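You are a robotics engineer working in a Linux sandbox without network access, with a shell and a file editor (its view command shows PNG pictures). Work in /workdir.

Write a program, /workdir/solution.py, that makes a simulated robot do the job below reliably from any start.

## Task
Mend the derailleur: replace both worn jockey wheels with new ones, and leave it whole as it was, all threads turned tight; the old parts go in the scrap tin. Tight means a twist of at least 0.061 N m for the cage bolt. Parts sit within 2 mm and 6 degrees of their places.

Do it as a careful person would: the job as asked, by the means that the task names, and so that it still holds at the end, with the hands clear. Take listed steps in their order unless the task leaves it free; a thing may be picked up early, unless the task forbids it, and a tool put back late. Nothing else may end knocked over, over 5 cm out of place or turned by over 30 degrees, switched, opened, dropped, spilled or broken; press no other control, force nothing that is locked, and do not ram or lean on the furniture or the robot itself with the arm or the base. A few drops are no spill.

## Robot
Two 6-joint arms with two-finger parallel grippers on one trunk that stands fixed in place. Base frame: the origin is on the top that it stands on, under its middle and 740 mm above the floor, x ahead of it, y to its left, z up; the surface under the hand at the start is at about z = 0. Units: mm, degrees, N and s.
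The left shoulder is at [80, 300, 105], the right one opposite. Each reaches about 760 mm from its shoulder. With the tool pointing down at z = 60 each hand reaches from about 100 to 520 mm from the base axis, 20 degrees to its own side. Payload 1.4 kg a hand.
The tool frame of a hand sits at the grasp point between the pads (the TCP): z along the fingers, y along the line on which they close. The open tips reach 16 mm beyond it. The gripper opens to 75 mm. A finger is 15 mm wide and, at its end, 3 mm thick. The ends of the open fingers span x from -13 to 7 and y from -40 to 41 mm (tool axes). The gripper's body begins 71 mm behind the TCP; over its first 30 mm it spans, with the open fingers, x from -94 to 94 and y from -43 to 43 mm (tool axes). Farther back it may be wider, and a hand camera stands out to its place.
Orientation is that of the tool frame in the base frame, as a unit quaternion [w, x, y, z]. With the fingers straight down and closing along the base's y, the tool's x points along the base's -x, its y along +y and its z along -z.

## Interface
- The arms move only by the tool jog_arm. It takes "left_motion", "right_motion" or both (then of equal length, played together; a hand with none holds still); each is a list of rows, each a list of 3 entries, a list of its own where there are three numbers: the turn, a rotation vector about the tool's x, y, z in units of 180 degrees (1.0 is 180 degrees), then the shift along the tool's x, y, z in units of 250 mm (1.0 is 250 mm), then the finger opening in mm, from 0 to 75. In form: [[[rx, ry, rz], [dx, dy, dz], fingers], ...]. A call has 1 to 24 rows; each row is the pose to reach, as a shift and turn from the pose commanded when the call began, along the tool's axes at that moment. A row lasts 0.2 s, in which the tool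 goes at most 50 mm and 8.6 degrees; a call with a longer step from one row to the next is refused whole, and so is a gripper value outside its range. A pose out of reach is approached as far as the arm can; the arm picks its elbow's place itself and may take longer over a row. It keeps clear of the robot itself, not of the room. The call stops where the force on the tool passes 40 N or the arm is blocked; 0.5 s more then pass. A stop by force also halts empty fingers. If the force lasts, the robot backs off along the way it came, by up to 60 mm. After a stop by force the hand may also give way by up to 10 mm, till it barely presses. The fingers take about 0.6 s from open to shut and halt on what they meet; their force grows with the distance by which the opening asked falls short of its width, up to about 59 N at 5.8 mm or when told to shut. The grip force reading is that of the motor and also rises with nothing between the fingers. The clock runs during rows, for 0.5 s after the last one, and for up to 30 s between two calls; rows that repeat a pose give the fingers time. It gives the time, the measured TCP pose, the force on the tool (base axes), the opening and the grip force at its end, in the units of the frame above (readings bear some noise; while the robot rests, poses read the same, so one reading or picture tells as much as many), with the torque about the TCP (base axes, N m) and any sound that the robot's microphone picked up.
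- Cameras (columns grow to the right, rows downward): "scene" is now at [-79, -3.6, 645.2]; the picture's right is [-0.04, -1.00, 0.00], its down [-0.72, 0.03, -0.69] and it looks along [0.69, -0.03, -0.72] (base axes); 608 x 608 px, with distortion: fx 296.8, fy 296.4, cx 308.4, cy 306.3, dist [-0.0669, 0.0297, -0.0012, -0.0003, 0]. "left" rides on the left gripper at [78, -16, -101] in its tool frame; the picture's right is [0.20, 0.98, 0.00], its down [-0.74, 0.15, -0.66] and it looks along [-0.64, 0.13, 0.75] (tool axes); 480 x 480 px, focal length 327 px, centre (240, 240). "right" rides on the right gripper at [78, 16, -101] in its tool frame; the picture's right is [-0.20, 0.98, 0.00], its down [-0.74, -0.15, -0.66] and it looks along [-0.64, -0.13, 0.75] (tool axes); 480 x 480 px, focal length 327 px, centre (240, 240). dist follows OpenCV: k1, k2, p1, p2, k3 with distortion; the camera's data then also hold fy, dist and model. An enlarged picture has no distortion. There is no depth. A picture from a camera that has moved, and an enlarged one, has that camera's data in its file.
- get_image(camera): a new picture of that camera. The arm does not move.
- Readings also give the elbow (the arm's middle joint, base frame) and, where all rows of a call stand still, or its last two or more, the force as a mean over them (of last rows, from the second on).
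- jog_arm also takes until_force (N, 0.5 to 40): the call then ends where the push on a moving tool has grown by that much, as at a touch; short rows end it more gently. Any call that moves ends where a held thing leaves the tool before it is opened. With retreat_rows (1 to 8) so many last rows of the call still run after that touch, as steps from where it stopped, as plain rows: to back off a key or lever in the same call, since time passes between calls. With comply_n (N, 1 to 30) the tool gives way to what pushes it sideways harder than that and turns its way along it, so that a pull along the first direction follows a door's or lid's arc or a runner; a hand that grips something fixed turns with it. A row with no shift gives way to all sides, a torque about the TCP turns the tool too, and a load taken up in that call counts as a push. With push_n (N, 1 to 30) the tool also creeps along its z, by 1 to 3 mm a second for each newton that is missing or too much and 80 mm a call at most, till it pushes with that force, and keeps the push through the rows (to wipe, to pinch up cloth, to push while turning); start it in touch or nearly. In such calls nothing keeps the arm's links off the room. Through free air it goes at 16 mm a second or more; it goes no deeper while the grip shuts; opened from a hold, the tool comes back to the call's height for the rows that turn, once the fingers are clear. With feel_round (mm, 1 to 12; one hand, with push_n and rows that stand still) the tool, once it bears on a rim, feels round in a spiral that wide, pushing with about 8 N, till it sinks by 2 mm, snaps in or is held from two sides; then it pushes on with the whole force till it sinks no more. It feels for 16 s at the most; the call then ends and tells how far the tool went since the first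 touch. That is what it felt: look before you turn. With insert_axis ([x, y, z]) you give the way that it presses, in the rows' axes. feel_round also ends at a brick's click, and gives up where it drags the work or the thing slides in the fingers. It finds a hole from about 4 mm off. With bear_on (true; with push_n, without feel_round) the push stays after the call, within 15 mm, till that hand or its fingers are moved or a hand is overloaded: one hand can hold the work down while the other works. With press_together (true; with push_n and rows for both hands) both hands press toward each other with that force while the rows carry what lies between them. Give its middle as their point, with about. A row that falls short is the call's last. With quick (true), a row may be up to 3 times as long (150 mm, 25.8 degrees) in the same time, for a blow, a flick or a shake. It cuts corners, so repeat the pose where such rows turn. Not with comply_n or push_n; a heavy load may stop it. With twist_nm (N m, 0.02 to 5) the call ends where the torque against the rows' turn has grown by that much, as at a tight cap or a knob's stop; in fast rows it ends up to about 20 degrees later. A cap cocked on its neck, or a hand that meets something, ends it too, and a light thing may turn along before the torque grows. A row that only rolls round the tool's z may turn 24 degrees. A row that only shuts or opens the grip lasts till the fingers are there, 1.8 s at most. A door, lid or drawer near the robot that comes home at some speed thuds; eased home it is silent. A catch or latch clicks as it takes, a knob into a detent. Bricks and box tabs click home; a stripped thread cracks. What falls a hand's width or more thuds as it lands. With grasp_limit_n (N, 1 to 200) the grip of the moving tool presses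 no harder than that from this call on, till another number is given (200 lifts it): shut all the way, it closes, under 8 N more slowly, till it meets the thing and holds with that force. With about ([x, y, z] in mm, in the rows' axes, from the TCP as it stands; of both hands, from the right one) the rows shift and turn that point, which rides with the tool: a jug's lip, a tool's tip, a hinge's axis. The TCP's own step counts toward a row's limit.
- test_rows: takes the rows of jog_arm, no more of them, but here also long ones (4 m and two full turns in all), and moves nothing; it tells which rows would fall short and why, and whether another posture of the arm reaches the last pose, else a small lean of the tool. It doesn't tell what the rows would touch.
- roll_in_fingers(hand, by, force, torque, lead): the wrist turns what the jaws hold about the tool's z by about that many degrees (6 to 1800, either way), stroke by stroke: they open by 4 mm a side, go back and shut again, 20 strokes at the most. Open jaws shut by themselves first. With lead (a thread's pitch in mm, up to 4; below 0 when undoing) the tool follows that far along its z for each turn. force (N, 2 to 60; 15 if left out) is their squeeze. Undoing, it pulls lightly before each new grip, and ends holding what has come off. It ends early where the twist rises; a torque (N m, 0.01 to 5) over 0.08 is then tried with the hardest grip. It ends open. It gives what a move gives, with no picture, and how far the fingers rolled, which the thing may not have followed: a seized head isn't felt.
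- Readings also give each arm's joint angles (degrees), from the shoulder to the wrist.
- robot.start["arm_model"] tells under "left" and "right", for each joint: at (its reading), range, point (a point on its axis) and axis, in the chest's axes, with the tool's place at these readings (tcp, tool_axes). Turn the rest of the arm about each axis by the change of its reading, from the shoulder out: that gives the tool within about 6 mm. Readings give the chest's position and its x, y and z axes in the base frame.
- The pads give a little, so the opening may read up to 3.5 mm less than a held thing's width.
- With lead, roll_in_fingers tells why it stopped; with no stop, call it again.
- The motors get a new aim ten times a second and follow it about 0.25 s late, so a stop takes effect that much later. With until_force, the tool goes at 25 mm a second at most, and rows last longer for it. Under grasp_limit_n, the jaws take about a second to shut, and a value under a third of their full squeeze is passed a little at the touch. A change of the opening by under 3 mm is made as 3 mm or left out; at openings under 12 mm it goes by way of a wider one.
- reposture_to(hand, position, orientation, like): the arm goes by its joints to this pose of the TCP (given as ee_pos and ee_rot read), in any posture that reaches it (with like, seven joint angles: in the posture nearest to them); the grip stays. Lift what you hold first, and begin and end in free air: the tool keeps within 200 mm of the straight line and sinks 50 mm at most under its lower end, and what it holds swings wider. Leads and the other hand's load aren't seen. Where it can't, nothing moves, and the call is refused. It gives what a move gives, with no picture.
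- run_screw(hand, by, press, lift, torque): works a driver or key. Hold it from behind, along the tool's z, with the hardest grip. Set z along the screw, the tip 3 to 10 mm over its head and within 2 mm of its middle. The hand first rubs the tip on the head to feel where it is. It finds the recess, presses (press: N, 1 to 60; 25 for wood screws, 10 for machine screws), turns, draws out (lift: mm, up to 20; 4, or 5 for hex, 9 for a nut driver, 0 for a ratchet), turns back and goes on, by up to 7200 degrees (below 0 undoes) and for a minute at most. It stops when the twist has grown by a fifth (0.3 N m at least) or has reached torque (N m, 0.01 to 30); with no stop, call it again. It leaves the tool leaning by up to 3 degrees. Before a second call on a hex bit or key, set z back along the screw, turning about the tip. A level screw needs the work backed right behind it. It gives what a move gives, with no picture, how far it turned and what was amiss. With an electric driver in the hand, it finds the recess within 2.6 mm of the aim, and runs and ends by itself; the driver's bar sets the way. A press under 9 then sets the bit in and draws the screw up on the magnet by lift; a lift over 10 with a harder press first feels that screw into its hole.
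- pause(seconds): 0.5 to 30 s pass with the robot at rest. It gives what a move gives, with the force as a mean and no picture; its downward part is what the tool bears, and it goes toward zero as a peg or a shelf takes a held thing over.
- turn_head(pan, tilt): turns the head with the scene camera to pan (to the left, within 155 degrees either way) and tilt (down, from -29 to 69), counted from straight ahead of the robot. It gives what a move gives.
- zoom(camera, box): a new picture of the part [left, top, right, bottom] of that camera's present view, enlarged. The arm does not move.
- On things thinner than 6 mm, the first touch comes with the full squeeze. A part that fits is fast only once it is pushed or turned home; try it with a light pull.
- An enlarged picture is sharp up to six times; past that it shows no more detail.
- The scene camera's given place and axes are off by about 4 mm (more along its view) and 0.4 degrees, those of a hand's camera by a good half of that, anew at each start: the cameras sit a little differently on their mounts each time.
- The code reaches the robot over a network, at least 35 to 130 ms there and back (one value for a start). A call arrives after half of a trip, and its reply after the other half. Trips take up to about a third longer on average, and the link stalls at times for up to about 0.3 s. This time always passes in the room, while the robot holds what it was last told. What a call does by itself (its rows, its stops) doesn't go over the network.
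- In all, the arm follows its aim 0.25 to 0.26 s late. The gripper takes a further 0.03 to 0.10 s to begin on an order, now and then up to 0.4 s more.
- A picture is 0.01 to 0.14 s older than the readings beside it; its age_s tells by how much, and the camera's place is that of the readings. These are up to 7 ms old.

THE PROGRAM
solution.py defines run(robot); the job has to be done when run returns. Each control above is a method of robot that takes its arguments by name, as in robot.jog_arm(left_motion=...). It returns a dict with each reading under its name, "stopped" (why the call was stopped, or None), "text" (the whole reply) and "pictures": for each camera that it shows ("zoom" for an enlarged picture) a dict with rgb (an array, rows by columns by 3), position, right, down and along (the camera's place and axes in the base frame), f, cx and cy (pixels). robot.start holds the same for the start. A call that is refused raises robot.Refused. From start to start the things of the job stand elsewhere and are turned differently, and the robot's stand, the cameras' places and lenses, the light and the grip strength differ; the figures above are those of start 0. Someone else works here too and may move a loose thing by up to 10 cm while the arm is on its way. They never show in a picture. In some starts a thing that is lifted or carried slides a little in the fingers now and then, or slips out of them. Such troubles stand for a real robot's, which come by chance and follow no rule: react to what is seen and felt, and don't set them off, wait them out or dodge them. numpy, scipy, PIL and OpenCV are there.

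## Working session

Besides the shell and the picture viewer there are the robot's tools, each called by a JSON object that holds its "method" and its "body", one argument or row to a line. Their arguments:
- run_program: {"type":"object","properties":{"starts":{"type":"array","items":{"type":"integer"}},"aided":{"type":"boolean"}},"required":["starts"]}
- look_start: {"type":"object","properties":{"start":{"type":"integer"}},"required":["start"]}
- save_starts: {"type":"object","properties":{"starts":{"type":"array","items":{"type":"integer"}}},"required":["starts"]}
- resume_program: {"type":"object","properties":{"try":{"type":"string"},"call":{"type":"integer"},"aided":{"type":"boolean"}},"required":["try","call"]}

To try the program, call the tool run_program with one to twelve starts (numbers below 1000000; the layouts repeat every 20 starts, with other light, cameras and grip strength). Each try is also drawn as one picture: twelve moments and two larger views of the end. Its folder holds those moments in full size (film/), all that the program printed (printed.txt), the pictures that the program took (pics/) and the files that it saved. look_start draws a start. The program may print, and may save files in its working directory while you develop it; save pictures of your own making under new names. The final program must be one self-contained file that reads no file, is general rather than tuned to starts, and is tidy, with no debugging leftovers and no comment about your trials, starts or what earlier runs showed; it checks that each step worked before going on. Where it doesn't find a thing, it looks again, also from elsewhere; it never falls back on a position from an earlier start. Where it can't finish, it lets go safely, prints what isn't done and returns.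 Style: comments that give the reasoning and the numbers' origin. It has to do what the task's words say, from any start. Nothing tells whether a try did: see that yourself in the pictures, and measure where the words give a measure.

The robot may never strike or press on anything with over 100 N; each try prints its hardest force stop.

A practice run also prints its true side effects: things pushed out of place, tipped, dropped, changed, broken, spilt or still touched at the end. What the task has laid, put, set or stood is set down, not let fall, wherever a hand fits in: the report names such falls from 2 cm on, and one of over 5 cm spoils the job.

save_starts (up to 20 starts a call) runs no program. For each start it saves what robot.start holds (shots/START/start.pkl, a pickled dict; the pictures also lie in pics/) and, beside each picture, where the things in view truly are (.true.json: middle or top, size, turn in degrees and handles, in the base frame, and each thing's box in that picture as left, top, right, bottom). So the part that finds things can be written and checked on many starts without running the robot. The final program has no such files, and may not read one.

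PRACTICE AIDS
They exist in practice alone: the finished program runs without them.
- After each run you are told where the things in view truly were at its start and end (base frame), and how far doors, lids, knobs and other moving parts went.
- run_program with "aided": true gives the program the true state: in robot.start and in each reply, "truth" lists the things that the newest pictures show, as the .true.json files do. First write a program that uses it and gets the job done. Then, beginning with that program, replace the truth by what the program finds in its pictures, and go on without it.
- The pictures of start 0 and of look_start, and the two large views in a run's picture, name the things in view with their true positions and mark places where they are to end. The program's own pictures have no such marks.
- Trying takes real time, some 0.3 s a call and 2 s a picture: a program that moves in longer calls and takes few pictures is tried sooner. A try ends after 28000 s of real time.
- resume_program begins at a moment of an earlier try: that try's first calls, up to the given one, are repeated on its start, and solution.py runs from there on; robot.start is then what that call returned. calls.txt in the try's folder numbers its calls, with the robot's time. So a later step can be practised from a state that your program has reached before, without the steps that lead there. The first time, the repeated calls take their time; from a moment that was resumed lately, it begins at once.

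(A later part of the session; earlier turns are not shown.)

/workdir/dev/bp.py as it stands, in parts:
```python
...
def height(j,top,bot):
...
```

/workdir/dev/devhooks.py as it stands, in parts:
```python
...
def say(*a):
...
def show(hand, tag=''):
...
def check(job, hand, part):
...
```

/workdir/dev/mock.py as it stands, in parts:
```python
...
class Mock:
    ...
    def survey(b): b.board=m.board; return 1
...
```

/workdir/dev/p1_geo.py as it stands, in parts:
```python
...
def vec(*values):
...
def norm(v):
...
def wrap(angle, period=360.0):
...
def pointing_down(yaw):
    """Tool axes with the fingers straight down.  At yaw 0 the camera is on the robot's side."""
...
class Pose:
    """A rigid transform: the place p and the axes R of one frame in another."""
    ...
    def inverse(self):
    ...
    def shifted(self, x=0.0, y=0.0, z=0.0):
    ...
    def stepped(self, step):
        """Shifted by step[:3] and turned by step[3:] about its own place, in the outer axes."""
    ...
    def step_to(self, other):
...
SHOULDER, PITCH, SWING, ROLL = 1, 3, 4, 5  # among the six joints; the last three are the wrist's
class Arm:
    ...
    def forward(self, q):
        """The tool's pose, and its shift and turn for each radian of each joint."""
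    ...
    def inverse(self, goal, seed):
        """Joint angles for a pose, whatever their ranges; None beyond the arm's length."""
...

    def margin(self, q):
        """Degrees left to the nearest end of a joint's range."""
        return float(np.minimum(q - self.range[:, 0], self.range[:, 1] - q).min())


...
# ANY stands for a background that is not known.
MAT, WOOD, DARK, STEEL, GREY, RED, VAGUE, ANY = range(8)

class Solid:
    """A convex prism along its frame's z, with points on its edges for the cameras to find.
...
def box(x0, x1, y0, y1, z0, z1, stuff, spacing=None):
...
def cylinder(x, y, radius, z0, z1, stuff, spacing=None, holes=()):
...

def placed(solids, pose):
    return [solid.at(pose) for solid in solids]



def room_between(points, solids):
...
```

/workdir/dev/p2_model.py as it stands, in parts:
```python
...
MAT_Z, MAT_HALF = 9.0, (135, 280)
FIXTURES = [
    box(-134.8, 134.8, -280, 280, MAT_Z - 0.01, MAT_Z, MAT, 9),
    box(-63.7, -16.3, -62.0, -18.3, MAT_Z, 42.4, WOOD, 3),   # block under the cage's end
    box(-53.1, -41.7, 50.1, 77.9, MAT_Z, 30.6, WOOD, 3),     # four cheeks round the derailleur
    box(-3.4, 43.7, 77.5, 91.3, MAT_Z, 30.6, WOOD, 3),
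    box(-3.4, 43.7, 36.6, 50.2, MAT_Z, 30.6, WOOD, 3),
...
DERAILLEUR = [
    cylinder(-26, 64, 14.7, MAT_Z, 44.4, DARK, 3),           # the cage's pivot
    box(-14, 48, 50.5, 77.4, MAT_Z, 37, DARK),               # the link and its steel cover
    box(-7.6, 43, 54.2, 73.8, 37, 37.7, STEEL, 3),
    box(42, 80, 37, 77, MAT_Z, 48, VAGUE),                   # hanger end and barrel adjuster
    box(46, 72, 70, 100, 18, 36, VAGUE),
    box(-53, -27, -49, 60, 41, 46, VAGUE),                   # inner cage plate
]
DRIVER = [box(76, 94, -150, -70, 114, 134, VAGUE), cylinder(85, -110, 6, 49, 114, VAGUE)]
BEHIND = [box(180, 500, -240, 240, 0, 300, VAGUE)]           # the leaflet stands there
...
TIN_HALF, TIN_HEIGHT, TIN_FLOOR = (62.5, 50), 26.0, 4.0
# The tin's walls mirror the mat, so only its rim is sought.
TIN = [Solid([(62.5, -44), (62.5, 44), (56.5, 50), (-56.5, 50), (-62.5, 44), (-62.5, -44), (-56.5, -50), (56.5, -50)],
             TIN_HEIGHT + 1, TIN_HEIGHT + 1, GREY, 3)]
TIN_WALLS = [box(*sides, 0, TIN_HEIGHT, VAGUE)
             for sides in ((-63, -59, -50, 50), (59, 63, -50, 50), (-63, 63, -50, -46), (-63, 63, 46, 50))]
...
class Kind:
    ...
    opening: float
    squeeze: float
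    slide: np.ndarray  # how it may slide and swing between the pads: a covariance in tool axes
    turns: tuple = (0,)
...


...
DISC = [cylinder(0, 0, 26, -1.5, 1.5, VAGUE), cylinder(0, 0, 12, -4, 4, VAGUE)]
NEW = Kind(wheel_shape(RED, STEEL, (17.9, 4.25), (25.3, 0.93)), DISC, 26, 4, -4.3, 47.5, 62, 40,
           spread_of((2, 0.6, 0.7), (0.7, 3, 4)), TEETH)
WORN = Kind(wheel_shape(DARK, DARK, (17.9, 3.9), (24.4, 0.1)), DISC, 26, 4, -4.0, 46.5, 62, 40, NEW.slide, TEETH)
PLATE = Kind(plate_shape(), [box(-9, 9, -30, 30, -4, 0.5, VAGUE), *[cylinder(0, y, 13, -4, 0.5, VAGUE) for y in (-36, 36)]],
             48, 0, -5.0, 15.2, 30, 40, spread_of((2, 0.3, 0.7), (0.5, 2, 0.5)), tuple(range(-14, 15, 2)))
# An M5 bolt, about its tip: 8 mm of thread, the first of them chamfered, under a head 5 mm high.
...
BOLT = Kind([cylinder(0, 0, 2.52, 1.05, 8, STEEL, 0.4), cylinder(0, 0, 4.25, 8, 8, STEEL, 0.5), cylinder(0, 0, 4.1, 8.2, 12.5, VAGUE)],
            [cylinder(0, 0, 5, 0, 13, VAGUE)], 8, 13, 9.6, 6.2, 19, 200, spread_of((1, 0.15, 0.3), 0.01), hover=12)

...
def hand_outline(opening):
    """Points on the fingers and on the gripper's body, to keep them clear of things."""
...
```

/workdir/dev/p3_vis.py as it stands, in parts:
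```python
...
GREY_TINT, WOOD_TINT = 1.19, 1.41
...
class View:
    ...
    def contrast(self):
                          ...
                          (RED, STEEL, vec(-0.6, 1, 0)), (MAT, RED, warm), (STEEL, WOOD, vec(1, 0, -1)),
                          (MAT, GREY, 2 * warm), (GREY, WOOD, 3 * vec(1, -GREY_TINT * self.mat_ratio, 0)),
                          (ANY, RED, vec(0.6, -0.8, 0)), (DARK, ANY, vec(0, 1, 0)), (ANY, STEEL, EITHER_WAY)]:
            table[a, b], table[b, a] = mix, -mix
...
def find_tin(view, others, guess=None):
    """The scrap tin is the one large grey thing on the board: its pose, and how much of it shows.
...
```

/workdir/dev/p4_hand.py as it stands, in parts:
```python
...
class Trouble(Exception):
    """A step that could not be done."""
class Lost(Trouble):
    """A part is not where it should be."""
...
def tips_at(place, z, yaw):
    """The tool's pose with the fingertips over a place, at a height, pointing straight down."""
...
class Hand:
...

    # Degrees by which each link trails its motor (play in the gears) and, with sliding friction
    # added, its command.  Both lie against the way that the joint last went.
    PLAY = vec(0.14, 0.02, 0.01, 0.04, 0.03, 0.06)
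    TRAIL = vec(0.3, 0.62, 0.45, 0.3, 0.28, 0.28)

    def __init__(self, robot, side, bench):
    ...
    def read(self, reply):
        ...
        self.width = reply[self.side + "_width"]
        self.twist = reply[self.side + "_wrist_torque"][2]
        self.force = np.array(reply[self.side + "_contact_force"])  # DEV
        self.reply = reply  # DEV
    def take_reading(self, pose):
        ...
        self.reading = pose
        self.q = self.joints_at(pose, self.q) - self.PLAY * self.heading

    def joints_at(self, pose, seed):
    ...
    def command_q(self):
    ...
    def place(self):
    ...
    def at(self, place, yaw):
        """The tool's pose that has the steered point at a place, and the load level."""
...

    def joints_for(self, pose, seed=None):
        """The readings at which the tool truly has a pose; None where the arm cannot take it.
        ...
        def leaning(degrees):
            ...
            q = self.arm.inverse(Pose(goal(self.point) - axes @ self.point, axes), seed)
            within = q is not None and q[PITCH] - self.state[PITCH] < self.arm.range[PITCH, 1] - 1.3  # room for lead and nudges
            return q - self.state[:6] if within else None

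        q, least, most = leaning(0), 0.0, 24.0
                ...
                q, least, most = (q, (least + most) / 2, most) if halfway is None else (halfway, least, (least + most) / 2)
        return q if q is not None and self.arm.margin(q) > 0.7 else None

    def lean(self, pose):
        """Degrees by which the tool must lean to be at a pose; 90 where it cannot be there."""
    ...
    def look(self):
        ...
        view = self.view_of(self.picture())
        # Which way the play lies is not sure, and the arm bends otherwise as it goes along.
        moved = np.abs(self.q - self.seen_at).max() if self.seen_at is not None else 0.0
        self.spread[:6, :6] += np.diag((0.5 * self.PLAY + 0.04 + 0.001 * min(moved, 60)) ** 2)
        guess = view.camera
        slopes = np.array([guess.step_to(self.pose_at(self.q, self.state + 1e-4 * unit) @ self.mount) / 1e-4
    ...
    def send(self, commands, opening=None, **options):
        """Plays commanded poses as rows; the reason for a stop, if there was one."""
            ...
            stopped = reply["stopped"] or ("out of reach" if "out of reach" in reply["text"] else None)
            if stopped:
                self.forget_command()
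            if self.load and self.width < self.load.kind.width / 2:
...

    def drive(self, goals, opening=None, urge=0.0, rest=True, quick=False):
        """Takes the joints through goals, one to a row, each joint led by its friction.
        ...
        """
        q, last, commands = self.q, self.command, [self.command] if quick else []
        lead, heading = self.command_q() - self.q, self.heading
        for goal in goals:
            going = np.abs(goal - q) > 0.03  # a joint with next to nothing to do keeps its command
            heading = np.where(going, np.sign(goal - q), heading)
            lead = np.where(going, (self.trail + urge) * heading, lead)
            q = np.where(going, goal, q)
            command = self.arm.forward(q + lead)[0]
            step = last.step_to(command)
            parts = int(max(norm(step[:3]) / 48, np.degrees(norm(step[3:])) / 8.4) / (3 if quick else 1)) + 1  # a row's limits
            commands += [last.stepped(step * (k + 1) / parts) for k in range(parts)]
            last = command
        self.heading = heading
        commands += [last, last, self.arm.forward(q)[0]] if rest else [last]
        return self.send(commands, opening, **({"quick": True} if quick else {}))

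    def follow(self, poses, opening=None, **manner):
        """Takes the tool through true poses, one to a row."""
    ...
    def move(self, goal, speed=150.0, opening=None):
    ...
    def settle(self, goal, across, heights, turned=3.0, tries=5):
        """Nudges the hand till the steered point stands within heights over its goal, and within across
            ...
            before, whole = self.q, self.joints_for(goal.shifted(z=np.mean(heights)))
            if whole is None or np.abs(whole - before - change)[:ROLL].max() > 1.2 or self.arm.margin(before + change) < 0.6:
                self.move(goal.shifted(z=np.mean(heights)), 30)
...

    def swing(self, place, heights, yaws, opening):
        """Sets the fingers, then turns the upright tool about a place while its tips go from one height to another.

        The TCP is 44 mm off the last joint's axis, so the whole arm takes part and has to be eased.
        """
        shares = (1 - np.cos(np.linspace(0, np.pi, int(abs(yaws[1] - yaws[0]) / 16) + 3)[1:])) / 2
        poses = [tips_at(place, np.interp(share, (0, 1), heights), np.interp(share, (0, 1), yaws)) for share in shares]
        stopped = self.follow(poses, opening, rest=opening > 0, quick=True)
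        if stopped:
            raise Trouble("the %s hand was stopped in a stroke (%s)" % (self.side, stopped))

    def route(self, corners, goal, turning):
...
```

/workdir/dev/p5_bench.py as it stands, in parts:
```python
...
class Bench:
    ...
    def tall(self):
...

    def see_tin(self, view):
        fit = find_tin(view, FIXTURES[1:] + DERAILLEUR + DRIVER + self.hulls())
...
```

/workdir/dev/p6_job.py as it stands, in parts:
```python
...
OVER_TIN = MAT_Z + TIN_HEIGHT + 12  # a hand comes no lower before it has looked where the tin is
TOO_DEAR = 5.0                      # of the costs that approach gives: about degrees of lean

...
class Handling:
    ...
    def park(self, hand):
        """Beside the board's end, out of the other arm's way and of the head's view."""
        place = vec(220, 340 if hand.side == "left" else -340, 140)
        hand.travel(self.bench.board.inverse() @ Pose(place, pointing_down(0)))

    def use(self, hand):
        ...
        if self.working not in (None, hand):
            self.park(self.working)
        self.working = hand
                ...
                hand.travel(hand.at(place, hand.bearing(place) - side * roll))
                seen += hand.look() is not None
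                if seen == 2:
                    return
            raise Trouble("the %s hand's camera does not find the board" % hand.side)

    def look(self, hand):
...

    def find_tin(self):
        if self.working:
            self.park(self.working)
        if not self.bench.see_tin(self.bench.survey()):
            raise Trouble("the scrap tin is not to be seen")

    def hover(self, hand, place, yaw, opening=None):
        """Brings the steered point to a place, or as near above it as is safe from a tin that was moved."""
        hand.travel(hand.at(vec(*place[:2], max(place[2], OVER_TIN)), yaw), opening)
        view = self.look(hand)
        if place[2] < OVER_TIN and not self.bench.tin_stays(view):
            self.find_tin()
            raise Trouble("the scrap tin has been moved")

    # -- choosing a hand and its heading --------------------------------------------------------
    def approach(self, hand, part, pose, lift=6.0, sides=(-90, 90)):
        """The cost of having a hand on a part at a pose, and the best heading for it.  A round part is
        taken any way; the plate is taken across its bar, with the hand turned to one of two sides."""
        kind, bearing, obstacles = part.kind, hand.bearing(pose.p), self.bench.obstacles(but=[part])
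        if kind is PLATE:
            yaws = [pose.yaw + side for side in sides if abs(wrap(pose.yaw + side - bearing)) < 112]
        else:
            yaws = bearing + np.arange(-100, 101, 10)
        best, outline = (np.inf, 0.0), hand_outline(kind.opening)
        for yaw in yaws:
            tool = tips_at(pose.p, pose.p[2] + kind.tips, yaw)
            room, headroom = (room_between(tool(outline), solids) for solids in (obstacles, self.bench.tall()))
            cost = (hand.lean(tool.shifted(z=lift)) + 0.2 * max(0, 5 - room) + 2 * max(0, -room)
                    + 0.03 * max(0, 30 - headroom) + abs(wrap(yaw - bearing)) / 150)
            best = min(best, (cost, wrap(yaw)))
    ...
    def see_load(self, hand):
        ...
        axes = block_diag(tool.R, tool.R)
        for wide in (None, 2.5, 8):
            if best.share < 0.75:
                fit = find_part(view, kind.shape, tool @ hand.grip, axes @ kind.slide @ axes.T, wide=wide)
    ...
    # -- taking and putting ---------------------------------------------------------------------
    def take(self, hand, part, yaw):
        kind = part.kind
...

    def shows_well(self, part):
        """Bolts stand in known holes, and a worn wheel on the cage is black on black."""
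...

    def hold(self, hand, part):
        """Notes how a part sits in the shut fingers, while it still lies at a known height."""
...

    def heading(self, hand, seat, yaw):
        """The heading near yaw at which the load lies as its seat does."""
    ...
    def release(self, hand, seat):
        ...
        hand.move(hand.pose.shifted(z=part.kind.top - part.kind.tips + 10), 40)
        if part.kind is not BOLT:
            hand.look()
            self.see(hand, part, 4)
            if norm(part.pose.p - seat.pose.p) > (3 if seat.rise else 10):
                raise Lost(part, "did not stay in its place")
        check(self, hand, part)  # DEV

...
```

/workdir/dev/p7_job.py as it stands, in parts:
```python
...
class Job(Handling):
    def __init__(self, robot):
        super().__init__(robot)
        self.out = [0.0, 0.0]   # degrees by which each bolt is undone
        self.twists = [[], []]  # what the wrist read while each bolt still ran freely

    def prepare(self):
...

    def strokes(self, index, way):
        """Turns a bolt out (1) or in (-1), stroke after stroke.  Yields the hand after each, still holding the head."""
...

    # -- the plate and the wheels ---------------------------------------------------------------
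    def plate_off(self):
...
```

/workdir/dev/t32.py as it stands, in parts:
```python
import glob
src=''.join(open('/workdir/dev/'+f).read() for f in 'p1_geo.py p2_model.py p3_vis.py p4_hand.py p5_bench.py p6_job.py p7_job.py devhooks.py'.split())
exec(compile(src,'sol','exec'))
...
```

View /workdir/pics/m.png

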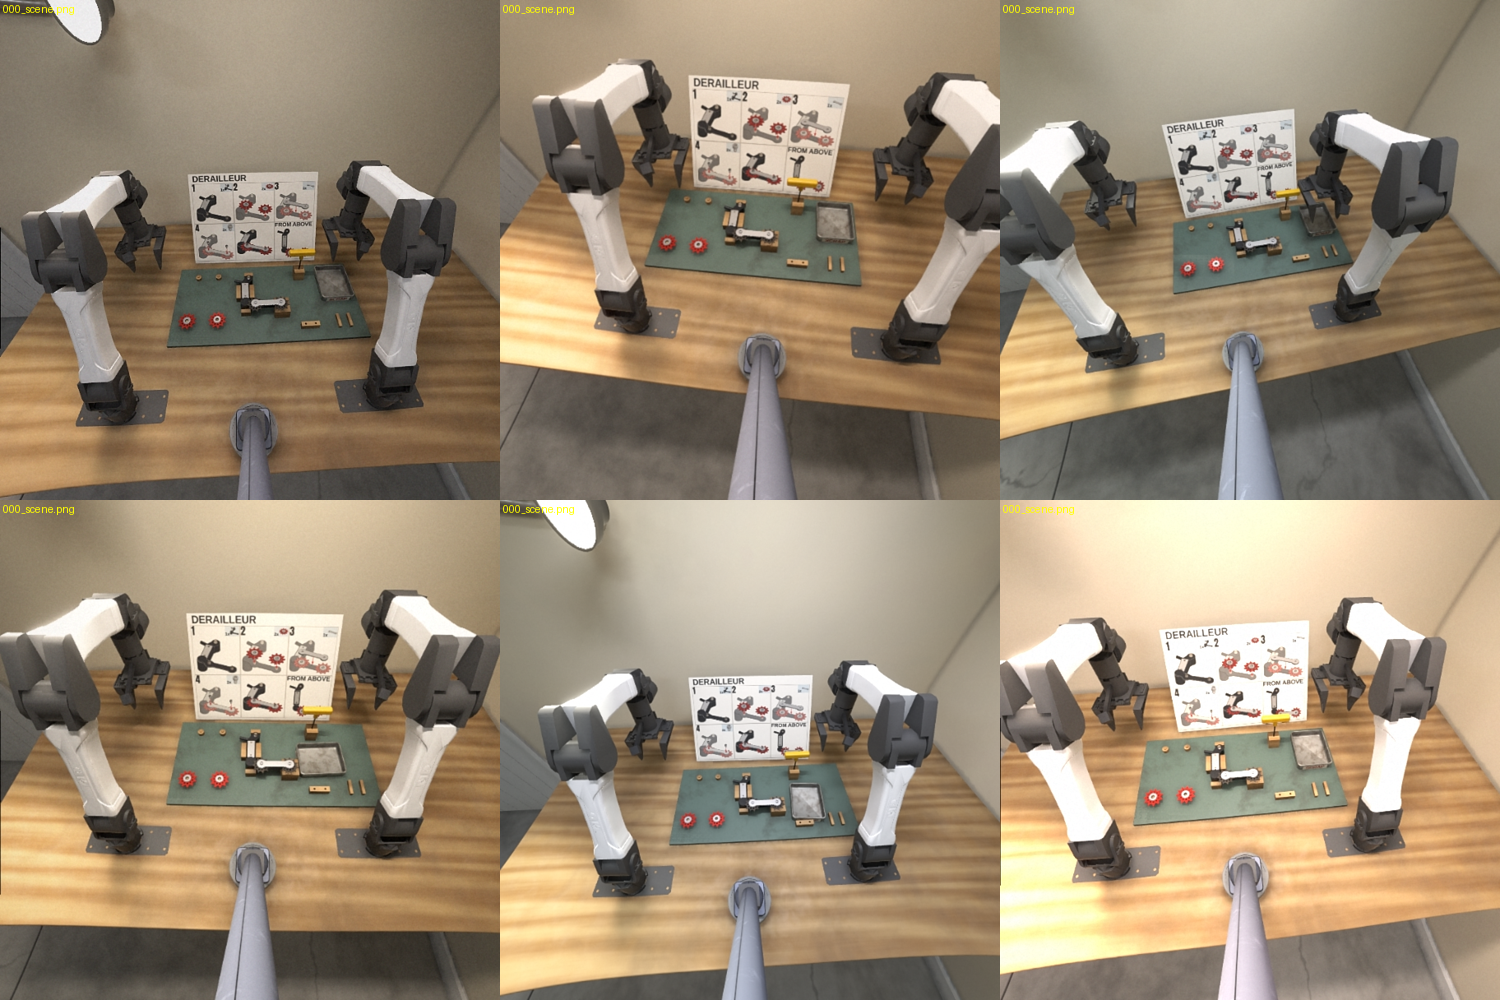

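```bash
cd /workdir/dev; mkdir -p bak1; cp p*.py bak1/; python3 - <<'EOF'
import re
def sub(f, a, b, n=1):
    s=open(f).read(); assert s.count(a)>=1, (f,a); assert n!=1 or s.count(a)==1, (f,a,s.count(a)); open(f,'w').write(s.replace(a,b))
# ---- model
sub('p2_model.py', '''    box(-53, -27, -49, 60, 41, 46, VAGUE),                   # inner cage plate
''', '''    box(-49, -31, -36, 36, 42.4, 46, VAGUE),                 # inner cage plate
    box(-46, -20, 40, 60, 42.4, 46, VAGUE),
    *[cylinder(-40, y, 13.5, 42.4, 46, VAGUE) for y in (-36, 36)],
    box(-25.5, -16.3, -46, -26, 42.4, 46, VAGUE),            # two lugs of the block hold its end
    box(-63.7, -54.5, -46, -26, 42.4, 46, VAGUE),
''')
sub('p2_model.py', '''# The tin's walls mirror the mat, so only its rim is sought.
TIN = [Solid([(62.5, -44), (62.5, 44), (56.5, 50), (-56.5, 50), (-62.5, 44), (-62.5, -44), (-56.5, -50), (56.5, -50)],
             TIN_HEIGHT + 1, TIN_HEIGHT + 1, GREY, 3)]
''', '')
sub('p2_model.py', '    squeeze: float\n', '')
sub('p2_model.py', 'DISC, 26, 4, -4.3, 47.5, 62, 40,', 'DISC, 26, 4, -3.0, 47.5, 62,')
sub('p2_model.py', 'DISC, 26, 4, -4.0, 46.5, 62, 40,', 'DISC, 26, 4, -3.0, 46.5, 62,')
sub('p2_model.py', '48, 0, -5.0, 15.2, 30, 40,', '48, 0, -5.0, 15.2, 30,')
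sub('p2_model.py', '8, 13, 9.6, 6.2, 19, 200,', '8, 13, 9.6, 6.2, 19,')
sub('p1_geo.py', 'MAT, WOOD, DARK, STEEL, GREY, RED, VAGUE, ANY = range(8)', 'MAT, WOOD, DARK, STEEL, RED, VAGUE, ANY = range(7)')
sub('p1_geo.py', '''placed(solids, pose):
    return [solid.at(pose) for solid in solids]


''', '''placed(solids, pose):
    return [solid.at(pose) for solid in solids]

''')
sub('p3_vis.py', '''                          (MAT, GREY, 2 * warm), (GREY, WOOD, 3 * vec(1, -GREY_TINT * self.mat_ratio, 0)),
''', '')
# ---- hand
sub('p4_hand.py', '''    # Degrees by which each link trails its motor (play in the gears) and, with sliding friction
    # added, its command.  Both lie against the way that the joint last went.
    PLAY = vec(0.14, 0.02, 0.01, 0.04, 0.03, 0.06)
    TRAIL = vec(0.3, 0.62, 0.45, 0.3, 0.28, 0.28)
''', '''    # Degrees by which friction holds each sliding joint behind its command; refined as it moves.
    TRAIL = vec(0.4, 0.55, 0.44, 0.36, 0.26, 0.36)
    # Degrees by which each joint's true angle wanders about its reading from one look to the next.
    WANDER = vec(0.09, 0.05, 0.05, 0.05, 0.05, 0.06)
''')
sub('p4_hand.py', 'self.q = self.joints_at(pose, self.q) - self.PLAY * self.heading', 'self.q = self.joints_at(pose, self.q)')
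sub('p4_hand.py', "        self.twist = reply[self.side + \"_wrist_torque\"][2]\n", '')
sub('p4_hand.py', '''        # Which way the play lies is not sure, and the arm bends otherwise as it goes along.
        moved = np.abs(self.q - self.seen_at).max() if self.seen_at is not None else 0.0
        self.spread[:6, :6] += np.diag((0.5 * self.PLAY + 0.04 + 0.001 * min(moved, 60)) ** 2)
''', '''        moved = np.abs(self.q - self.seen_at).max() if self.seen_at is not None else 0.0
        self.spread[:6, :6] += np.diag((self.WANDER + 0.001 * min(moved, 60)) ** 2)  # it sags otherwise elsewhere
''')
sub('p4_hand.py', '''            within = q is not None and q[PITCH] - self.state[PITCH] < self.arm.range[PITCH, 1] - 1.3  # room for lead and nudges
            return q - self.state[:6] if within else None
''', '''            q = None if q is None else q - self.state[:6]
            return q if q is not None and self.margins(q)[PITCH] > 1.3 else None  # room for lead and nudges
''')
sub('p4_hand.py', 'return q if q is not None and self.arm.margin(q) > 0.7 else None', 'return q if q is not None and self.margins(q).min() > 0.7 else None')
sub('p4_hand.py', 'self.arm.margin(before + change) < 0.6', 'self.margins(before + change).min() < 0.6')
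sub('p4_hand.py', '''    def joints_for(self, pose, seed=None):''', '''    def margins(self, q):
        """Degrees left to the end of each joint's range, which binds its reading and its true angle alike."""
        return np.minimum(self.arm.margins(q), self.arm.margins(q + self.state[:6]) - 0.7)

    def joints_for(self, pose, seed=None):''')
sub('p1_geo.py', '''    def margin(self, q):
        """Degrees left to the nearest end of a joint's range."""
        return float(np.minimum(q - self.range[:, 0], self.range[:, 1] - q).min())
''', '''    def margins(self, q):
        return np.minimum(q - self.range[:, 0], self.range[:, 1] - q)
''')
sub('p4_hand.py', '''    def drive(self, goals, opening=None, urge=0.0, rest=True, quick=False):''', '''    def drive(self, goals, opening=None, urge=0.0, rest=True, **options):''')
sub('p4_hand.py', '''        q, last, commands = self.q, self.command, [self.command] if quick else []
        lead, heading = self.command_q() - self.q, self.heading
        for goal in goals:
            going = np.abs(goal - q) > 0.03  # a joint with next to nothing to do keeps its command
            heading = np.where(going, np.sign(goal - q), heading)
            lead = np.where(going, (self.trail + urge) * heading, lead)
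            q = np.where(going, goal, q)
            command = self.arm.forward(q + lead)[0]
            step = last.step_to(command)
            parts = int(max(norm(step[:3]) / 48, np.degrees(norm(step[3:])) / 8.4) / (3 if quick else 1)) + 1  # a row's limits
            commands += [last.stepped(step * (k + 1) / parts) for k in range(parts)]
            last = command
        self.heading = heading
        commands += [last, last, self.arm.forward(q)[0]] if rest else [last]
        return self.send(commands, opening, **({"quick": True} if quick else {}))
''', '''        q, lead, quick = self.q, self.command_q() - self.q, options.get("quick")
        commands = [self.command] if quick else []
        for goal in goals:
            going = np.abs(goal - q) > 0.03  # a joint with next to nothing to do keeps its command
            self.heading = np.where(going, np.sign(goal - q), self.heading)
            lead = np.where(going, (self.trail + urge) * self.heading, lead)
            q = np.where(going, goal, q)
            commands.append(self.arm.forward(q + lead)[0])
        commands += [commands[-1], commands[-1], self.arm.forward(q)[0]] if rest else [commands[-1]]
        rows = []
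        for last, command in zip([self.command] + commands, commands):
            step = last.step_to(command)
            parts = int(max(norm(step[:3]) / 48, np.degrees(norm(step[3:])) / 8.4) / (3 if quick else 1)) + 1  # a row's limits
            rows += [last.stepped(step * (k + 1) / parts) for k in range(parts)]
        return self.send(rows, opening, **options)
''')
sub('p4_hand.py', '''    def swing(self, place, heights, yaws, opening):
        """Sets the fingers, then turns the upright tool about a place while its tips go from one height to another.

        The TCP is 44 mm off the last joint's axis, so the whole arm takes part and has to be eased.
        """
        shares = (1 - np.cos(np.linspace(0, np.pi, int(abs(yaws[1] - yaws[0]) / 16) + 3)[1:])) / 2
        poses = [tips_at(place, np.interp(share, (0, 1), heights), np.interp(share, (0, 1), yaws)) for share in shares]
        stopped = self.follow(poses, opening, rest=opening > 0, quick=True)
        if stopped:
            raise Trouble("the %s hand was stopped in a stroke (%s)" % (self.side, stopped))
''', '''    def swing(self, place, z, yaw, opening, **options):
        """Sets the fingers, then turns the upright tool about a place to a heading while its tips go to a height.
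        Tells whether it was ended by a limit on the twist.

        The TCP is 44 mm off the last joint's axis, so the whole arm takes part and has to be eased.
        """
        bearing = self.bearing(np.r_[place, 0])
        heights, yaws = (self.place[2], z), (bearing + wrap(self.pose.yaw - bearing), bearing + wrap(yaw - bearing))
        shares = (1 - np.cos(np.linspace(0, np.pi, int(abs(yaws[1] - yaws[0]) / 16) + 3)[1:])) / 2
        poses = [tips_at(place, np.interp(share, (0, 1), heights), np.interp(share, (0, 1), yaws)) for share in shares]
        stopped = self.follow(poses, opening, rest=opening > 0, quick=True, **options)
        if stopped and "torque" not in stopped:
            raise Trouble("the %s hand was stopped in a stroke (%s)" % (self.side, stopped))
        return bool(stopped)
''')
sub('p4_hand.py', '''        if stopped:
            raise Trouble("the %s hand was stopped on its way (%s)" % (self.side, stopped))''', '''        if stopped or norm(self.place - goal(self.point)) > 12:
            raise Trouble("the %s hand was held up on its way (%s)" % (self.side, stopped or "it fell short"))''')
# ---- bench
s=open('p5_bench.py').read()
s=s[:s.index('    def see_tin(self, view):')]+'''    def see_tin(self, view, guess=None):
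        """Where the tin seems to be, and the share of it that bears that out."""
        pose, share = find_tin(view, FIXTURES[1:] + DERAILLEUR + DRIVER + BEHIND + self.hulls(), guess)
        say("  tin", pose.p, "%.1f %.2f" % (pose.yaw, share), guess and pose.p - guess.p)  # DEV
        return pose, share
'''
open('p5_bench.py','w').write(s)
EOF
grep -n "stopped" /workdir/runs/031_start12/dev.txt | head -3; cat /workdir/runs/031_start12/dev.txt | cut -c1-330; cat /workdir/runs/030_start12/dev.txt | cut -c1-330 | head -50
```

```text
14:the right hand was stopped in a stroke (stopped in row 15 (right hand): the torque grew by the amount asked; the commanded pose is now the measured one)
15:stroke 4 r t 1183.3 tip [-40.89 -36.08  61.28] yaw -56.4 tilt 0.6 w 6.0 grip 54.2 F [-0.2 -0.4 -1.1] T [0.03, 0.05, 0.0] stopped in row 15 (right hand): the torque grew by the amount asked; the commanded pose is now the measured one stops so far: 1, the hardest at 40 N | stopped in row 15 (right hand): the torque grew by the amount asked; the commanded pose is now the measured one
16:stopped in row 15 (right hand): the torque grew by the amount asked; the commanded pose is now the measured one [(57.0, -87.0)]
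bolt hand [('right', array([ -3.86, -57.67, 122.33])), ('left', array([14.28,  0.  ,  0.  ]))]
  fit 0 hole 0 27 0.75 [-40.46   1.18  58.  ] yaw -0.8 tilt 0.0 moved [-0.82  1.44  0.  ] [-0.  0.  0.]
stroke 0 r t 1136.3 tip [-38.47 -38.68  60.03] yaw -57.6 tilt 0.9 w 6.9 grip 53.6 F [2.6 1.1 1.6] T [-0.11, 0.02, 0.06]  stops so far: 1, the hardest at 40 N
None [(58.0, -90.0)]
  look 1 right t 1140.7 fit 255 0.87 tip [-43.29 -33.19  59.61] surprise [-1.46  2.04 -0.03] yaw 123.1 tilt 0.4 chi 21
  fit 1 hole 0 27 0.79 [-40.46  -0.03  58.  ] yaw -0.8 tilt 0.0 moved [-0.83  0.22  0.  ] [-0.  0. -0.]
stroke 1 r t 1148.8 tip [-39.47 -36.5   60.51] yaw -57.6 tilt 0.1 w 6.9 grip 54.1 F [2.4 1.3 0.5] T [-0.08, 0.06, 0.03]  stops so far: 1, the hardest at 40 N
None [(58.0, 89.0)]
stroke 2 r t 1159.0 tip [-39.04 -37.73  60.71] yaw -57.9 tilt 0.2 w 6.6 grip 54.0 F [1.7 0.5 2. ] T [-0.04, 0.0, 0.03]  stops so far: 1, the hardest at 40 N
None [(58.0, -91.0)]
stroke 3 r t 1169.7 tip [-39.66 -37.53  59.93] yaw -57.5 tilt 0.1 w 6.6 grip 54.5 F [ 0.8  0.8 -0.5] T [-0.03, -0.01, 0.05]  stops so far: 1, the hardest at 40 N
None [(57.0, 89.0)]
  fit 2 hole 0 19 0.66 [-40.12  -0.26  58.  ] yaw -0.8 tilt 0.0 moved [-0.48 -0.    0.  ] [0. 0. 0.]
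the right hand was stopped in a stroke (stopped in row 15 (right hand): the torque grew by the amount asked; the commanded pose is now the measured one)
stroke 4 r t 1183.3 tip [-40.89 -36.08  61.28] yaw -56.4 tilt 0.6 w 6.0 grip 54.2 F [-0.2 -0.4 -1.1] T [0.03, 0.05, 0.0] stopped in row 15 (right hand): the torque grew by the amount asked; the commanded pose is now the measured one stops so far: 1, the hardest at 40 N | stopped in row 15 (right hand): the torque grew by the amo
stopped in row 15 (right hand): the torque grew by the amount asked; the commanded pose is now the measured one [(57.0, -87.0)]
the right hand was stopped in a stroke (stopped in row 4 (right hand): the torque grew by the amount asked; the commanded pose is now the measured one)
stroke 5 r t 1189.4 tip [-40.51 -35.13  59.57] yaw 112.5 tilt 0.5 w 6.6 grip 54.2 F [2.9 1.8 1.6] T [0.01, 0.1, -0.07] stopped in row 4 (right hand): the torque grew by the amount asked; the commanded pose is now the measured one stops so far: 1, the hardest at 40 N | stopped in row 4 (right hand): the torque grew by the amount 
stopped in row 4 (right hand): the torque grew by the amount asked; the commanded pose is now the measured one [(57.0, -94.0)]
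the right hand was stopped in a stroke (stopped in row 3 (right hand): the torque grew by the amount asked; the commanded pose is now the measured one)
stroke 6 r t 1194.6 tip [-40.63 -35.44  60.17] yaw 119.3 tilt 0.3 w 6.6 grip 53.9 F [0.1 1.2 0.2] T [-0.03, 0.02, -0.09] stopped in row 3 (right hand): the torque grew by the amount asked; the commanded pose is now the measured one stops so far: 1, the hardest at 40 N | stopped in row 3 (right hand): the torque grew by the amoun
stopped in row 3 (right hand): the torque grew by the amount asked; the commanded pose is now the measured one [(57.0, -94.0)]
  fit 3 hole 0 17 0.57 [-39.77  -0.05  58.  ] yaw -0.8 tilt 0.0 moved [-0.14  0.2  -0.  ] [ 0. -0.  0.]
the right hand was stopped in a stroke (stopped in row 4 (right hand): the torque grew by the amount asked; the commanded pose is now the measured one)
stroke 7 r t 1200.5 tip [-39.38 -35.22  61.14] yaw 109.8 tilt 0.3 w 6.0 grip 53.6 F [2.  2.5 1.4] T [-0.03, 0.01, -0.09] stopped in row 4 (right hand): the torque grew by the amount asked; the commanded pose is now the measured one stops so far: 1, the hardest at 40 N | stopped in row 4 (right hand): the torque grew by the amoun
stopped in row 4 (right hand): the torque grew by the amount asked; the commanded pose is now the measured one [(57.0, -101.0)]
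the right hand was stopped in a stroke (stopped in row 4 (right hand): the torque grew by the amount asked; the commanded pose is now the measured one)
stroke 8 r t 1208.6 tip [-39.77 -35.47  59.68] yaw 112.3 tilt 0.3 w 6.6 grip 54.3 F [2.2 2.7 1. ] T [0.02, -0.08, -0.08] stopped in row 4 (right hand): the torque grew by the amount asked; the commanded pose is now the measured one stops so far: 1, the hardest at 40 N | stopped in row 4 (right hand): the torque grew by the amoun
stopped in row 4 (right hand): the torque grew by the amount asked; the commanded pose is now the measured one [(57.0, -101.0)]
the right hand was stopped in a stroke (stopped in row 4 (right hand): the torque grew by the amount asked; the commanded pose is now the measured one)
stroke 9 r t 1217.4 tip [-40.17 -34.95  59.87] yaw 111.6 tilt 0.3 w 6.6 grip 53.9 F [ 0.   1.2 -0.3] T [-0.03, -0.01, -0.07] stopped in row 4 (right hand): the torque grew by the amount asked; the commanded pose is now the measured one stops so far: 1, the hardest at 40 N | stopped in row 4 (right hand): the torque grew by the a
stopped in row 4 (right hand): the torque grew by the amount asked; the commanded pose is now the measured one [(57.0, -101.0)]
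  fit 4 hole 0 23 0.66 [-39.59  -1.45  58.  ] yaw -0.8 tilt 0.0 moved [ 0.04 -1.19 -0.  ] [0. 0. 0.]
bolt hand [('right', array([ -3.86, -57.67, 122.33])), ('left', array([14.28,  0.  ,  0.  ]))]
  fit 0 hole 0 31 0.78 [-40.48   0.95  58.  ] yaw -0.8 tilt 0.0 moved [-0.85  1.2   0.  ] [-0.  0. -0.]
stroke 0 940 r t 1134.6 tip [-37.81 -40.03  60.38] yaw -57.9 tilt 1.1 w 6.9 grip 54.1 F [ 2.4 -0.7  0.7] T [-0.1, 0.03, 0.03]  stops so far: 1, the hardest at 40 N
  fit 1 hole 0 21 0.68 [-40.59   0.81  58.  ] yaw -0.8 tilt 0.0 moved [-0.95  1.07 -0.  ] [ 0. -0. -0.]
stroke 0 760 r t 1144.5 tip [-39.77 -36.74  61.27] yaw -57.7 tilt 0.3 w 6.6 grip 53.8 F [2.7 0.  1.2] T [0.0, -0.02, 0.01]  stops so far: 1, the hardest at 40 N
stroke 0 580 r t 1152.7 tip [-39.73 -37.45  60.2 ] yaw -57.7 tilt 0.6 w 6.6 grip 53.8 F [2.6 0.4 1. ] T [-0.04, 0.01, 0.08]  stops so far: 1, the hardest at 40 N
stroke 0 400 r t 1160.8 tip [-40.05 -37.4   60.39] yaw -57.7 tilt 0.5 w 6.6 grip 54.1 F [2.3 1.8 1.1] T [-0.02, 0.01, 0.05]  stops so far: 1, the hardest at 40 N
bolt hand [('right', array([ -3.86, -57.35, 122.65])), ('left', array([14.28,  0.  ,  0.  ]))]
stroke 0 [-40.89 -34.82  59.33] 0.0 6.6 [(57.0, 89.0)]
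  yaw 103 0.05 [0.05, 0.05] roll lag 0.64 6.6 [(58.0, 68.0)]
  yaw 83 0.06 [0.06, 0.05] roll lag 0.62 6.6 [(57.0, 48.0)]
  yaw 63 0.02 [0.01, 0.05] roll lag 0.57 6.6 [(57.0, 29.0)]
  yaw 43 0.03 [0.02, 0.06] roll lag 0.48 6.6 [(57.0, 8.0)]
  yaw 23 0.05 [0.05, 0.04] roll lag 0.47 6.6 [(57.0, -12.0)]
  yaw 3 0.04 [0.09, 0.05] roll lag 0.42 6.6 [(57.0, -31.0)]
  yaw -17 -0.02 [0.0, 0.08] roll lag 0.64 6.6 [(57.0, -51.0)]
  yaw -37 0.08 [0.09, 0.07] roll lag 0.79 6.6 [(57.0, -71.0)]
  yaw -57 0.11 [0.12, 0.12] roll lag 1.16 6.6 [(57.0, -89.0)]
stroke 1 [-40.27 -35.83  59.54] 0.0 6.6 [(57.0, -89.0)]
  yaw 103 0.11 [0.12, 0.09] roll lag 0.95 6.6 [(57.0, -98.0)]
  yaw 83 0.26 [0.14, 0.13] roll lag 1.22 6.9 [(57.0, -105.0)]
  yaw 63 0.1 [0.13, 0.06] roll lag 1.08 6.9 [(57.0, -105.0)]
  yaw 43 0.13 [0.1, 0.1] roll lag 1.18 6.0 [(57.0, -106.0)]
  yaw 23 0.26 [0.19, 0.14] roll lag 1.21 6.3 [(57.0, -120.0)]
  yaw 4 0.15 [0.14, 0.17] roll lag 1.34 6.9 [(57.0, -122.0)]
  yaw -17 0.07 [0.04, 0.02] roll lag 0.60 6.6 [(57.0, -122.0)]
  yaw -37 0.21 [0.2, 0.13] roll lag 1.29 6.3 [(57.0, -123.0)]
  yaw -56 0.19 [0.14, 0.15] roll lag 1.62 6.9 [(57.0, -124.0)]
stroke 2 [-40.94 -35.43  60.16] 0.04 6.9 [(57.0, -124.0)]
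  yaw 103 0.12 [0.09, 0.07] roll lag 0.83 6.9 [(57.0, -125.0)]
  yaw 83 0.19 [0.18, 0.16] roll lag 1.16 6.0 [(57.0, -125.0)]
  yaw 64 0.2 [0.18, 0.15] roll lag 1.49 6.9 [(57.0, -127.0)]
  yaw 43 0.07 [0.09, 0.09] roll lag 0.91 6.9 [(57.0, -127.0)]
  yaw 23 0.12 [0.14, 0.14] roll lag 0.96 6.0 [(57.0, -127.0)]
  yaw 4 0.22 [0.16, 0.15] roll lag 1.38 6.6 [(57.0, -128.0)]
  yaw -17 0.08 [0.12, 0.08] roll lag 0.66 6.9 [(57.0, -129.0)]
  yaw -37 0.08 [0.08, 0.08] roll lag 0.69 6.0 [(57.0, -129.0)]
  yaw -56 0.21 [0.17, 0.2] roll lag 1.45 6.6 [(57.0, -130.0)]
stroke 3 [-40.84 -35.23  59.44] 0.04 6.9 [(57.0, -130.0)]
  yaw 103 0.15 [0.09, 0.07] roll lag 0.54 6.9 [(57.0, -131.0)]
  yaw 83 0.13 [0.13, 0.09] roll lag 0.97 6.6 [(57.0, -131.0)]
  yaw 63 0.16 [0.17, 0.17] roll lag 1.21 6.9 [(57.0, -132.0)]
  yaw 43 0.1 [0.11, 0.13] roll lag 1.10 7.2 [(57.0, -132.0)]
  yaw 23 0.13 [0.11, 0.11] roll lag 0.81 6.6 [(57.0, -132.0)]
  yaw 4 0.22 [0.16, 0.16] roll lag 1.58 6.9 [(57.0, -133.0)]
  yaw -17 0.14 [0.13, 0.13] roll lag 1.22 7.2 [(57.0, -133.0)]
  yaw -37 0.12 [0.1, 0.1] roll lag 1.14 6.6 [(57.0, -133.0)]
  yaw -56 0.19 [0.15, 0.15] roll lag 1.67 6.9 [(57.0, -133.0)]
```

```bash
cd /workdir/dev; python3 - <<'EOF'
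def sub(f, a, b, n=1):
    s=open(f).read(); assert s.count(a)>=1, (f,a); assert n!=1 or s.count(a)==1, (f,a,s.count(a)); open(f,'w').write(s.replace(a,b))
def between(f, a, b, new):
    s=open(f).read(); i=s.index(a); j=s.index(b,i); open(f,'w').write(s[:i]+new+s[j:])
f='p6_job.py'
sub(f, '''TOO_DEAR = 5.0  ''', '''SQUEEZE, FULL_GRIP = 40, 200        # N; shut at full speed, the jaws knock against a part that stands off their middle
TOO_DEAR = 5.0  ''')
sub(f, '''        place = vec(220, 340 if hand.side == "left" else -340, 140)
        hand.travel(self.bench.board.inverse() @ Pose(place, pointing_down(0)))
''', '''        place = vec(170, 450 if hand.side == "left" else -450, 130)
        hand.travel(self.bench.board.inverse() @ Pose(place, pointing_down(hand.arm.bearing(place))))
''')
between(f, '    def find_tin(self):', '    # -- choosing a hand', '''    def find_tin(self):
        if self.working:
            self.park(self.working)
        tin, share = self.bench.see_tin(self.bench.survey())
        if share < 0.8:
            raise Trouble("the scrap tin is not to be seen")
        self.bench.tin = tin

    def hover(self, hand, place, yaw, opening=None):
        """Brings the steered point to a place, or as near above it as is safe from a tin that was moved."""
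        hand.travel(hand.at(vec(*place[:2], max(place[2], OVER_TIN)), yaw), opening)
        view = self.look(hand)
        if place[2] < OVER_TIN:
            tin, share = self.bench.see_tin(view, self.bench.tin)
            moved = norm(tin.p - self.bench.tin.p)
            if moved > 10:
                self.find_tin()
                raise Trouble("the scrap tin seems to have been moved")
            if share > 0.35:
                self.bench.tin = tin

''')
sub(f, 'yaws = bearing + np.arange(-100, 101, 10)', 'yaws = bearing + np.arange(-100, 101, 5)')
sub(f, '''            tool = tips_at(pose.p, pose.p[2] + kind.tips, yaw)
            room, headroom = (room_between(tool(outline), solids) for solids in (obstacles, self.bench.tall()))
            cost = (hand.lean(tool.shifted(z=lift)) + 0.2 * max(0, 5 - room) + 2 * max(0, -room)
''', '''            tool = tips_at(pose.p, pose.p[2] + kind.tips, yaw)
            room, headroom = (room_between(tool(outline), solids) for solids in (obstacles, self.bench.tall()))
            cost = (hand.lean(tool.shifted(z=lift)) + 0.2 * max(0, 5 - room) + 2 * max(0, -room)
''')
sub(f, '''        best, outline = (np.inf, 0.0), hand_outline(kind.opening)
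''', '''        # The fingers are taken both open and shut, and 2 mm lower than they are meant to be.
        best, outline = (np.inf, 0.0), np.vstack([hand_outline(kind.opening), hand_outline(kind.width)]) + up(2)
''')
sub(f, '        for wide in (None, 2.5, 8):\n', '        for wide in (None, 2.5, kind.radius / 3):\n')
between(f, '    def take(self, hand, part, yaw):', '    def shows_well', '''    def grasp(self, hand, part, yaw):
        """Shuts a hand on a part, and notes how it sits in the fingers while it still lies at a known height."""
        kind = part.kind
        clear = kind.top - kind.tips + 2

        def spot(rise):
            return part.pose.p + up(max(kind.tips, MAT_Z - part.pose.p[2]) + rise)

        def over(rise):
            return hand.at(spot(rise), yaw + wrap(part.pose.yaw + 90 - yaw, 180) if kind is PLATE else yaw)

        self.hover(hand, spot(clear + 6), yaw, kind.opening)
        if self.shows_well(part):
            self.see(hand, part, 9)
        hand.move(over(clear), 40)
        hand.settle(over(clear), 1.2, (-2, 2))
        hand.move(over(0), 25)
        hand.look()
        hand.settle(over(0), 1.0, (-0.8, 0.8), 1.5)
        if hand.place[2] > spot(1.6)[2]:
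            raise Trouble("the fingers do not get down beside the %s" % part.name)
        hand.fingers(0, grasp_limit_n=SQUEEZE)
        if abs(hand.width - kind.width) > 2.5:
            show(hand, "bad width")  # DEV
            hand.fingers(kind.opening)
            raise Lost(part, "is not between the fingers")
        hand.look()
        if kind in (NEW, PLATE):
            self.see(hand, part, 3)
        hand.load, hand.grip = part, hand.pose.inverse() @ part.pose
        if kind is BOLT:
            hand.grip.p[1] = 0.0  # the pads have centred it
        show(hand, "holds %s %s" % (part.name, hand.grip.p))  # DEV

    def put_back(self, hand, pose):
        """Lowers a load that has not come free to where it was taken, and lets go."""
        part = hand.load
        hand.move(pose, 15)
        hand.load = None
        hand.fingers(part.kind.opening)
        return Trouble("the %s does not come free" % part.name)

    def take(self, hand, part, yaw):
        self.grasp(hand, part, yaw)
        start = hand.pose
        if hand.move(start.shifted(z=13), 20) or hand.pose.p[2] < start.p[2] + 7:
            raise self.put_back(hand, start)

''')
between(f, '    def hold(self, hand, part):', '    def heading(', '')
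sub(f, '''        if part.kind is not BOLT:
            hand.look()
            self.see(hand, part, 4)
            if norm(part.pose.p - seat.pose.p) > (3 if seat.rise else 10):
                raise Lost(part, "did not stay in its place")
''', '''        hand.look()
        self.see(hand, part, 4)
        if norm(part.pose.p - seat.pose.p) > (3 if seat.rise else 10):
            raise Lost(part, "did not stay in its place")
''')
f='p7_job.py'
sub(f, "        self.twists = [[], []]  # what the wrist read while each bolt still ran freely\n", "")
sub(f, "[0.0, 0.0]   # degrees", "[0.0, 0.0]  # degrees")
between(f, '    def strokes(self, index, way):', '    # -- the plate and the wheels', '''    def turn_bolt(self, index, degrees, **limit):
        """Turns a bolt out (or, below 0, in) stroke by stroke, and lets go.  Tells whether a limit on the twist ended it."""
        hand, low, high = self.bolt_hand(index)
        bolt, way = self.bench.bolts[index], 1 if degrees > 0 else -1
        first, last = (low, high)[::way]
        self.use(hand)
        if hand.load is None:
            self.hover(hand, vec(*self.bench.posts[index], PLATE_Z + 15), first, BOLT.opening)
            self.bench.posts[index] = self.see_hole(hand, index)[:2]
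            hand.move(tips_at(self.bench.posts[index], self.tips_on(self.out[index]), first), 30)
        count = int(np.ceil(abs(degrees) / (high - low)))
        for stroke in range(1, count + 1):
            place = self.bench.posts[index]
            if hand.load is None:
                hand.settle(tips_at(place, self.tips_on(self.out[index]), first), 1.5, (-0.9, 0.9), 8)
            hand.load = None
            ended = hand.swing(place, self.tips_on(self.out[index] + last - first), last, 0, grasp_limit_n=FULL_GRIP, **limit)
            show(hand, "stroke %d %d" % (index, self.out[index]))  # DEV
            if abs(hand.width - BOLT.width) > 2.5:
                raise Trouble("the %s is not between the fingers" % bolt.name)
            self.out[index] += last - first + wrap(hand.pose.yaw - last + 90 * way) - 90 * way
            bolt.pose = level(place, BOLT_Z + LEAD * np.clip(self.out[index], 0, THREAD))
            if ended or stroke == count:
                hand.fingers(BOLT.opening)
                hand.move(hand.pose.shifted(z=12), 40)
                return ended
            hand.swing(place, self.tips_on(self.out[index]), first, BOLT.opening)
            if stroke % 4 == 1 and hand.look():  # the derailleur gives way a little in its cradle
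                self.bench.posts[index] = self.see_hole(hand, index)[:2]

    def ease(self, index):
        if self.out[index] < THREAD / 2:
            self.turn_bolt(index, THREAD / 2 - self.out[index])

    def unscrew(self, index):
        """Undoes a bolt and stands it in the holder.  It is free if the plate stays down when it is lifted."""
        bolt = self.bench.bolts[index]
        if bolt.pose.p[2] >= BOLT_Z and not any(hand.load for hand in self.hands):
            self.turn_bolt(index, max(THREAD + 200 - self.out[index], 360))
            hand = self.working
            self.grasp(hand, bolt, hand.pose.yaw)
            start, before = hand.pose, self.see_hole(hand, index)
            hand.grip.p[0] = start.inverse()(vec(*before[:2], bolt.pose.p[2]))[0]
            hand.move(start.shifted(z=5), 15)
            hand.look()
            moved = norm(self.see_hole(hand, index) - before)
            say("lift test %.1f, rose %.1f" % (moved, hand.pose.p[2] - start.p[2]))  # DEV
            if moved > 2 or hand.move(start.shifted(z=13), 20) or hand.pose.p[2] < start.p[2] + 7:
                raise self.put_back(hand, start)
        self.move_part(bolt, self.holder_seats(bolt))

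    def start_bolt(self, index):
        """Sets a bolt into its hole and gives it half of its turns, which leave the plate free to shift."""
        bolt, (hand, low, high) = self.bench.bolts[index], self.bolt_hand(index)
        if bolt.pose.p[2] < BOLT_Z or hand.load:
            self.use(hand)
            if hand.load is None:
                self.take(hand, bolt, self.approach(hand, bolt, bolt.pose)[1])
                self.see_load(hand)
            self.hover(hand, vec(*self.bench.posts[index], PLATE_Z + 16), high)
            self.bench.posts[index] = self.see_hole(hand, index)[:2]
            mouth = BOLT_Z + LEAD * THREAD
            self.insert(hand, Seat(level(self.bench.posts[index], mouth), PLATE_Z - mouth), high)
            self.out[index], bolt.pose = THREAD, level(self.bench.posts[index], mouth)
        if self.out[index] > THREAD / 2:
            self.turn_bolt(index, THREAD / 2 - self.out[index])

    def tighten(self, index):
        """Runs a bolt in till the twist rises, nips it up with twice the twist that is asked for, and then
        checks that it stands up to a third more than that.  The fingers slip before it can be stripped."""
        if not self.turn_bolt(index, -2 * THREAD, twist_nm=1.3 * TIGHT):
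            raise Trouble("the %s does not draw in" % self.bench.bolts[index].name)
        self.out[index] = 0.0
        self.turn_bolt(index, -1, twist_nm=2 * TIGHT)
        if not self.turn_bolt(index, -1, twist_nm=1.3 * TIGHT):
            raise Trouble("the %s is not tight" % self.bench.bolts[index].name)
        check(self, self.working, self.bench.bolts[index])  # DEV

''')
between(f, '        if self.working:\n            self.lay_aside()', '            self.park(self.working)', '''        if self.working:
            self.lay_aside()
''')
EOF
grep -n "kind.shape\|def see(" -A0 p6_job.py; sed -n '/def see(self/,/part.pose = fit.pose/p' p6_job.py
```

```text
128:    def see(self, hand, part, wide):
--
132:        fit = find_part(view, kind.shape, part.pose, spread_of((wide / 2, wide / 2, 0.3), (0.7, 0.7, 4)), bolts, kind.turns, wide)
--
146:                fit = find_part(view, kind.shape, tool @ hand.grip, axes @ kind.slide @ axes.T, wide=wide)
    def see(self, hand, part, wide):
        """Finds a lying part again, within wide mm of where it was and at the same height."""
        kind, bolts = part.kind, [solid for bolt in self.bench.bolts for solid in placed(BOLT.hull, bolt.pose)]
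        view = hand.zoom(part.pose.p, kind.radius + 8)
        fit = find_part(view, kind.shape, part.pose, spread_of((wide / 2, wide / 2, 0.3), (0.7, 0.7, 4)), bolts, kind.turns, wide)
        note_fit(part.name, view, fit, part.pose)  # DEV
        if fit.share < 0.4:
            raise Lost(part, "is not where it was")
        part.pose = fit.pose
```

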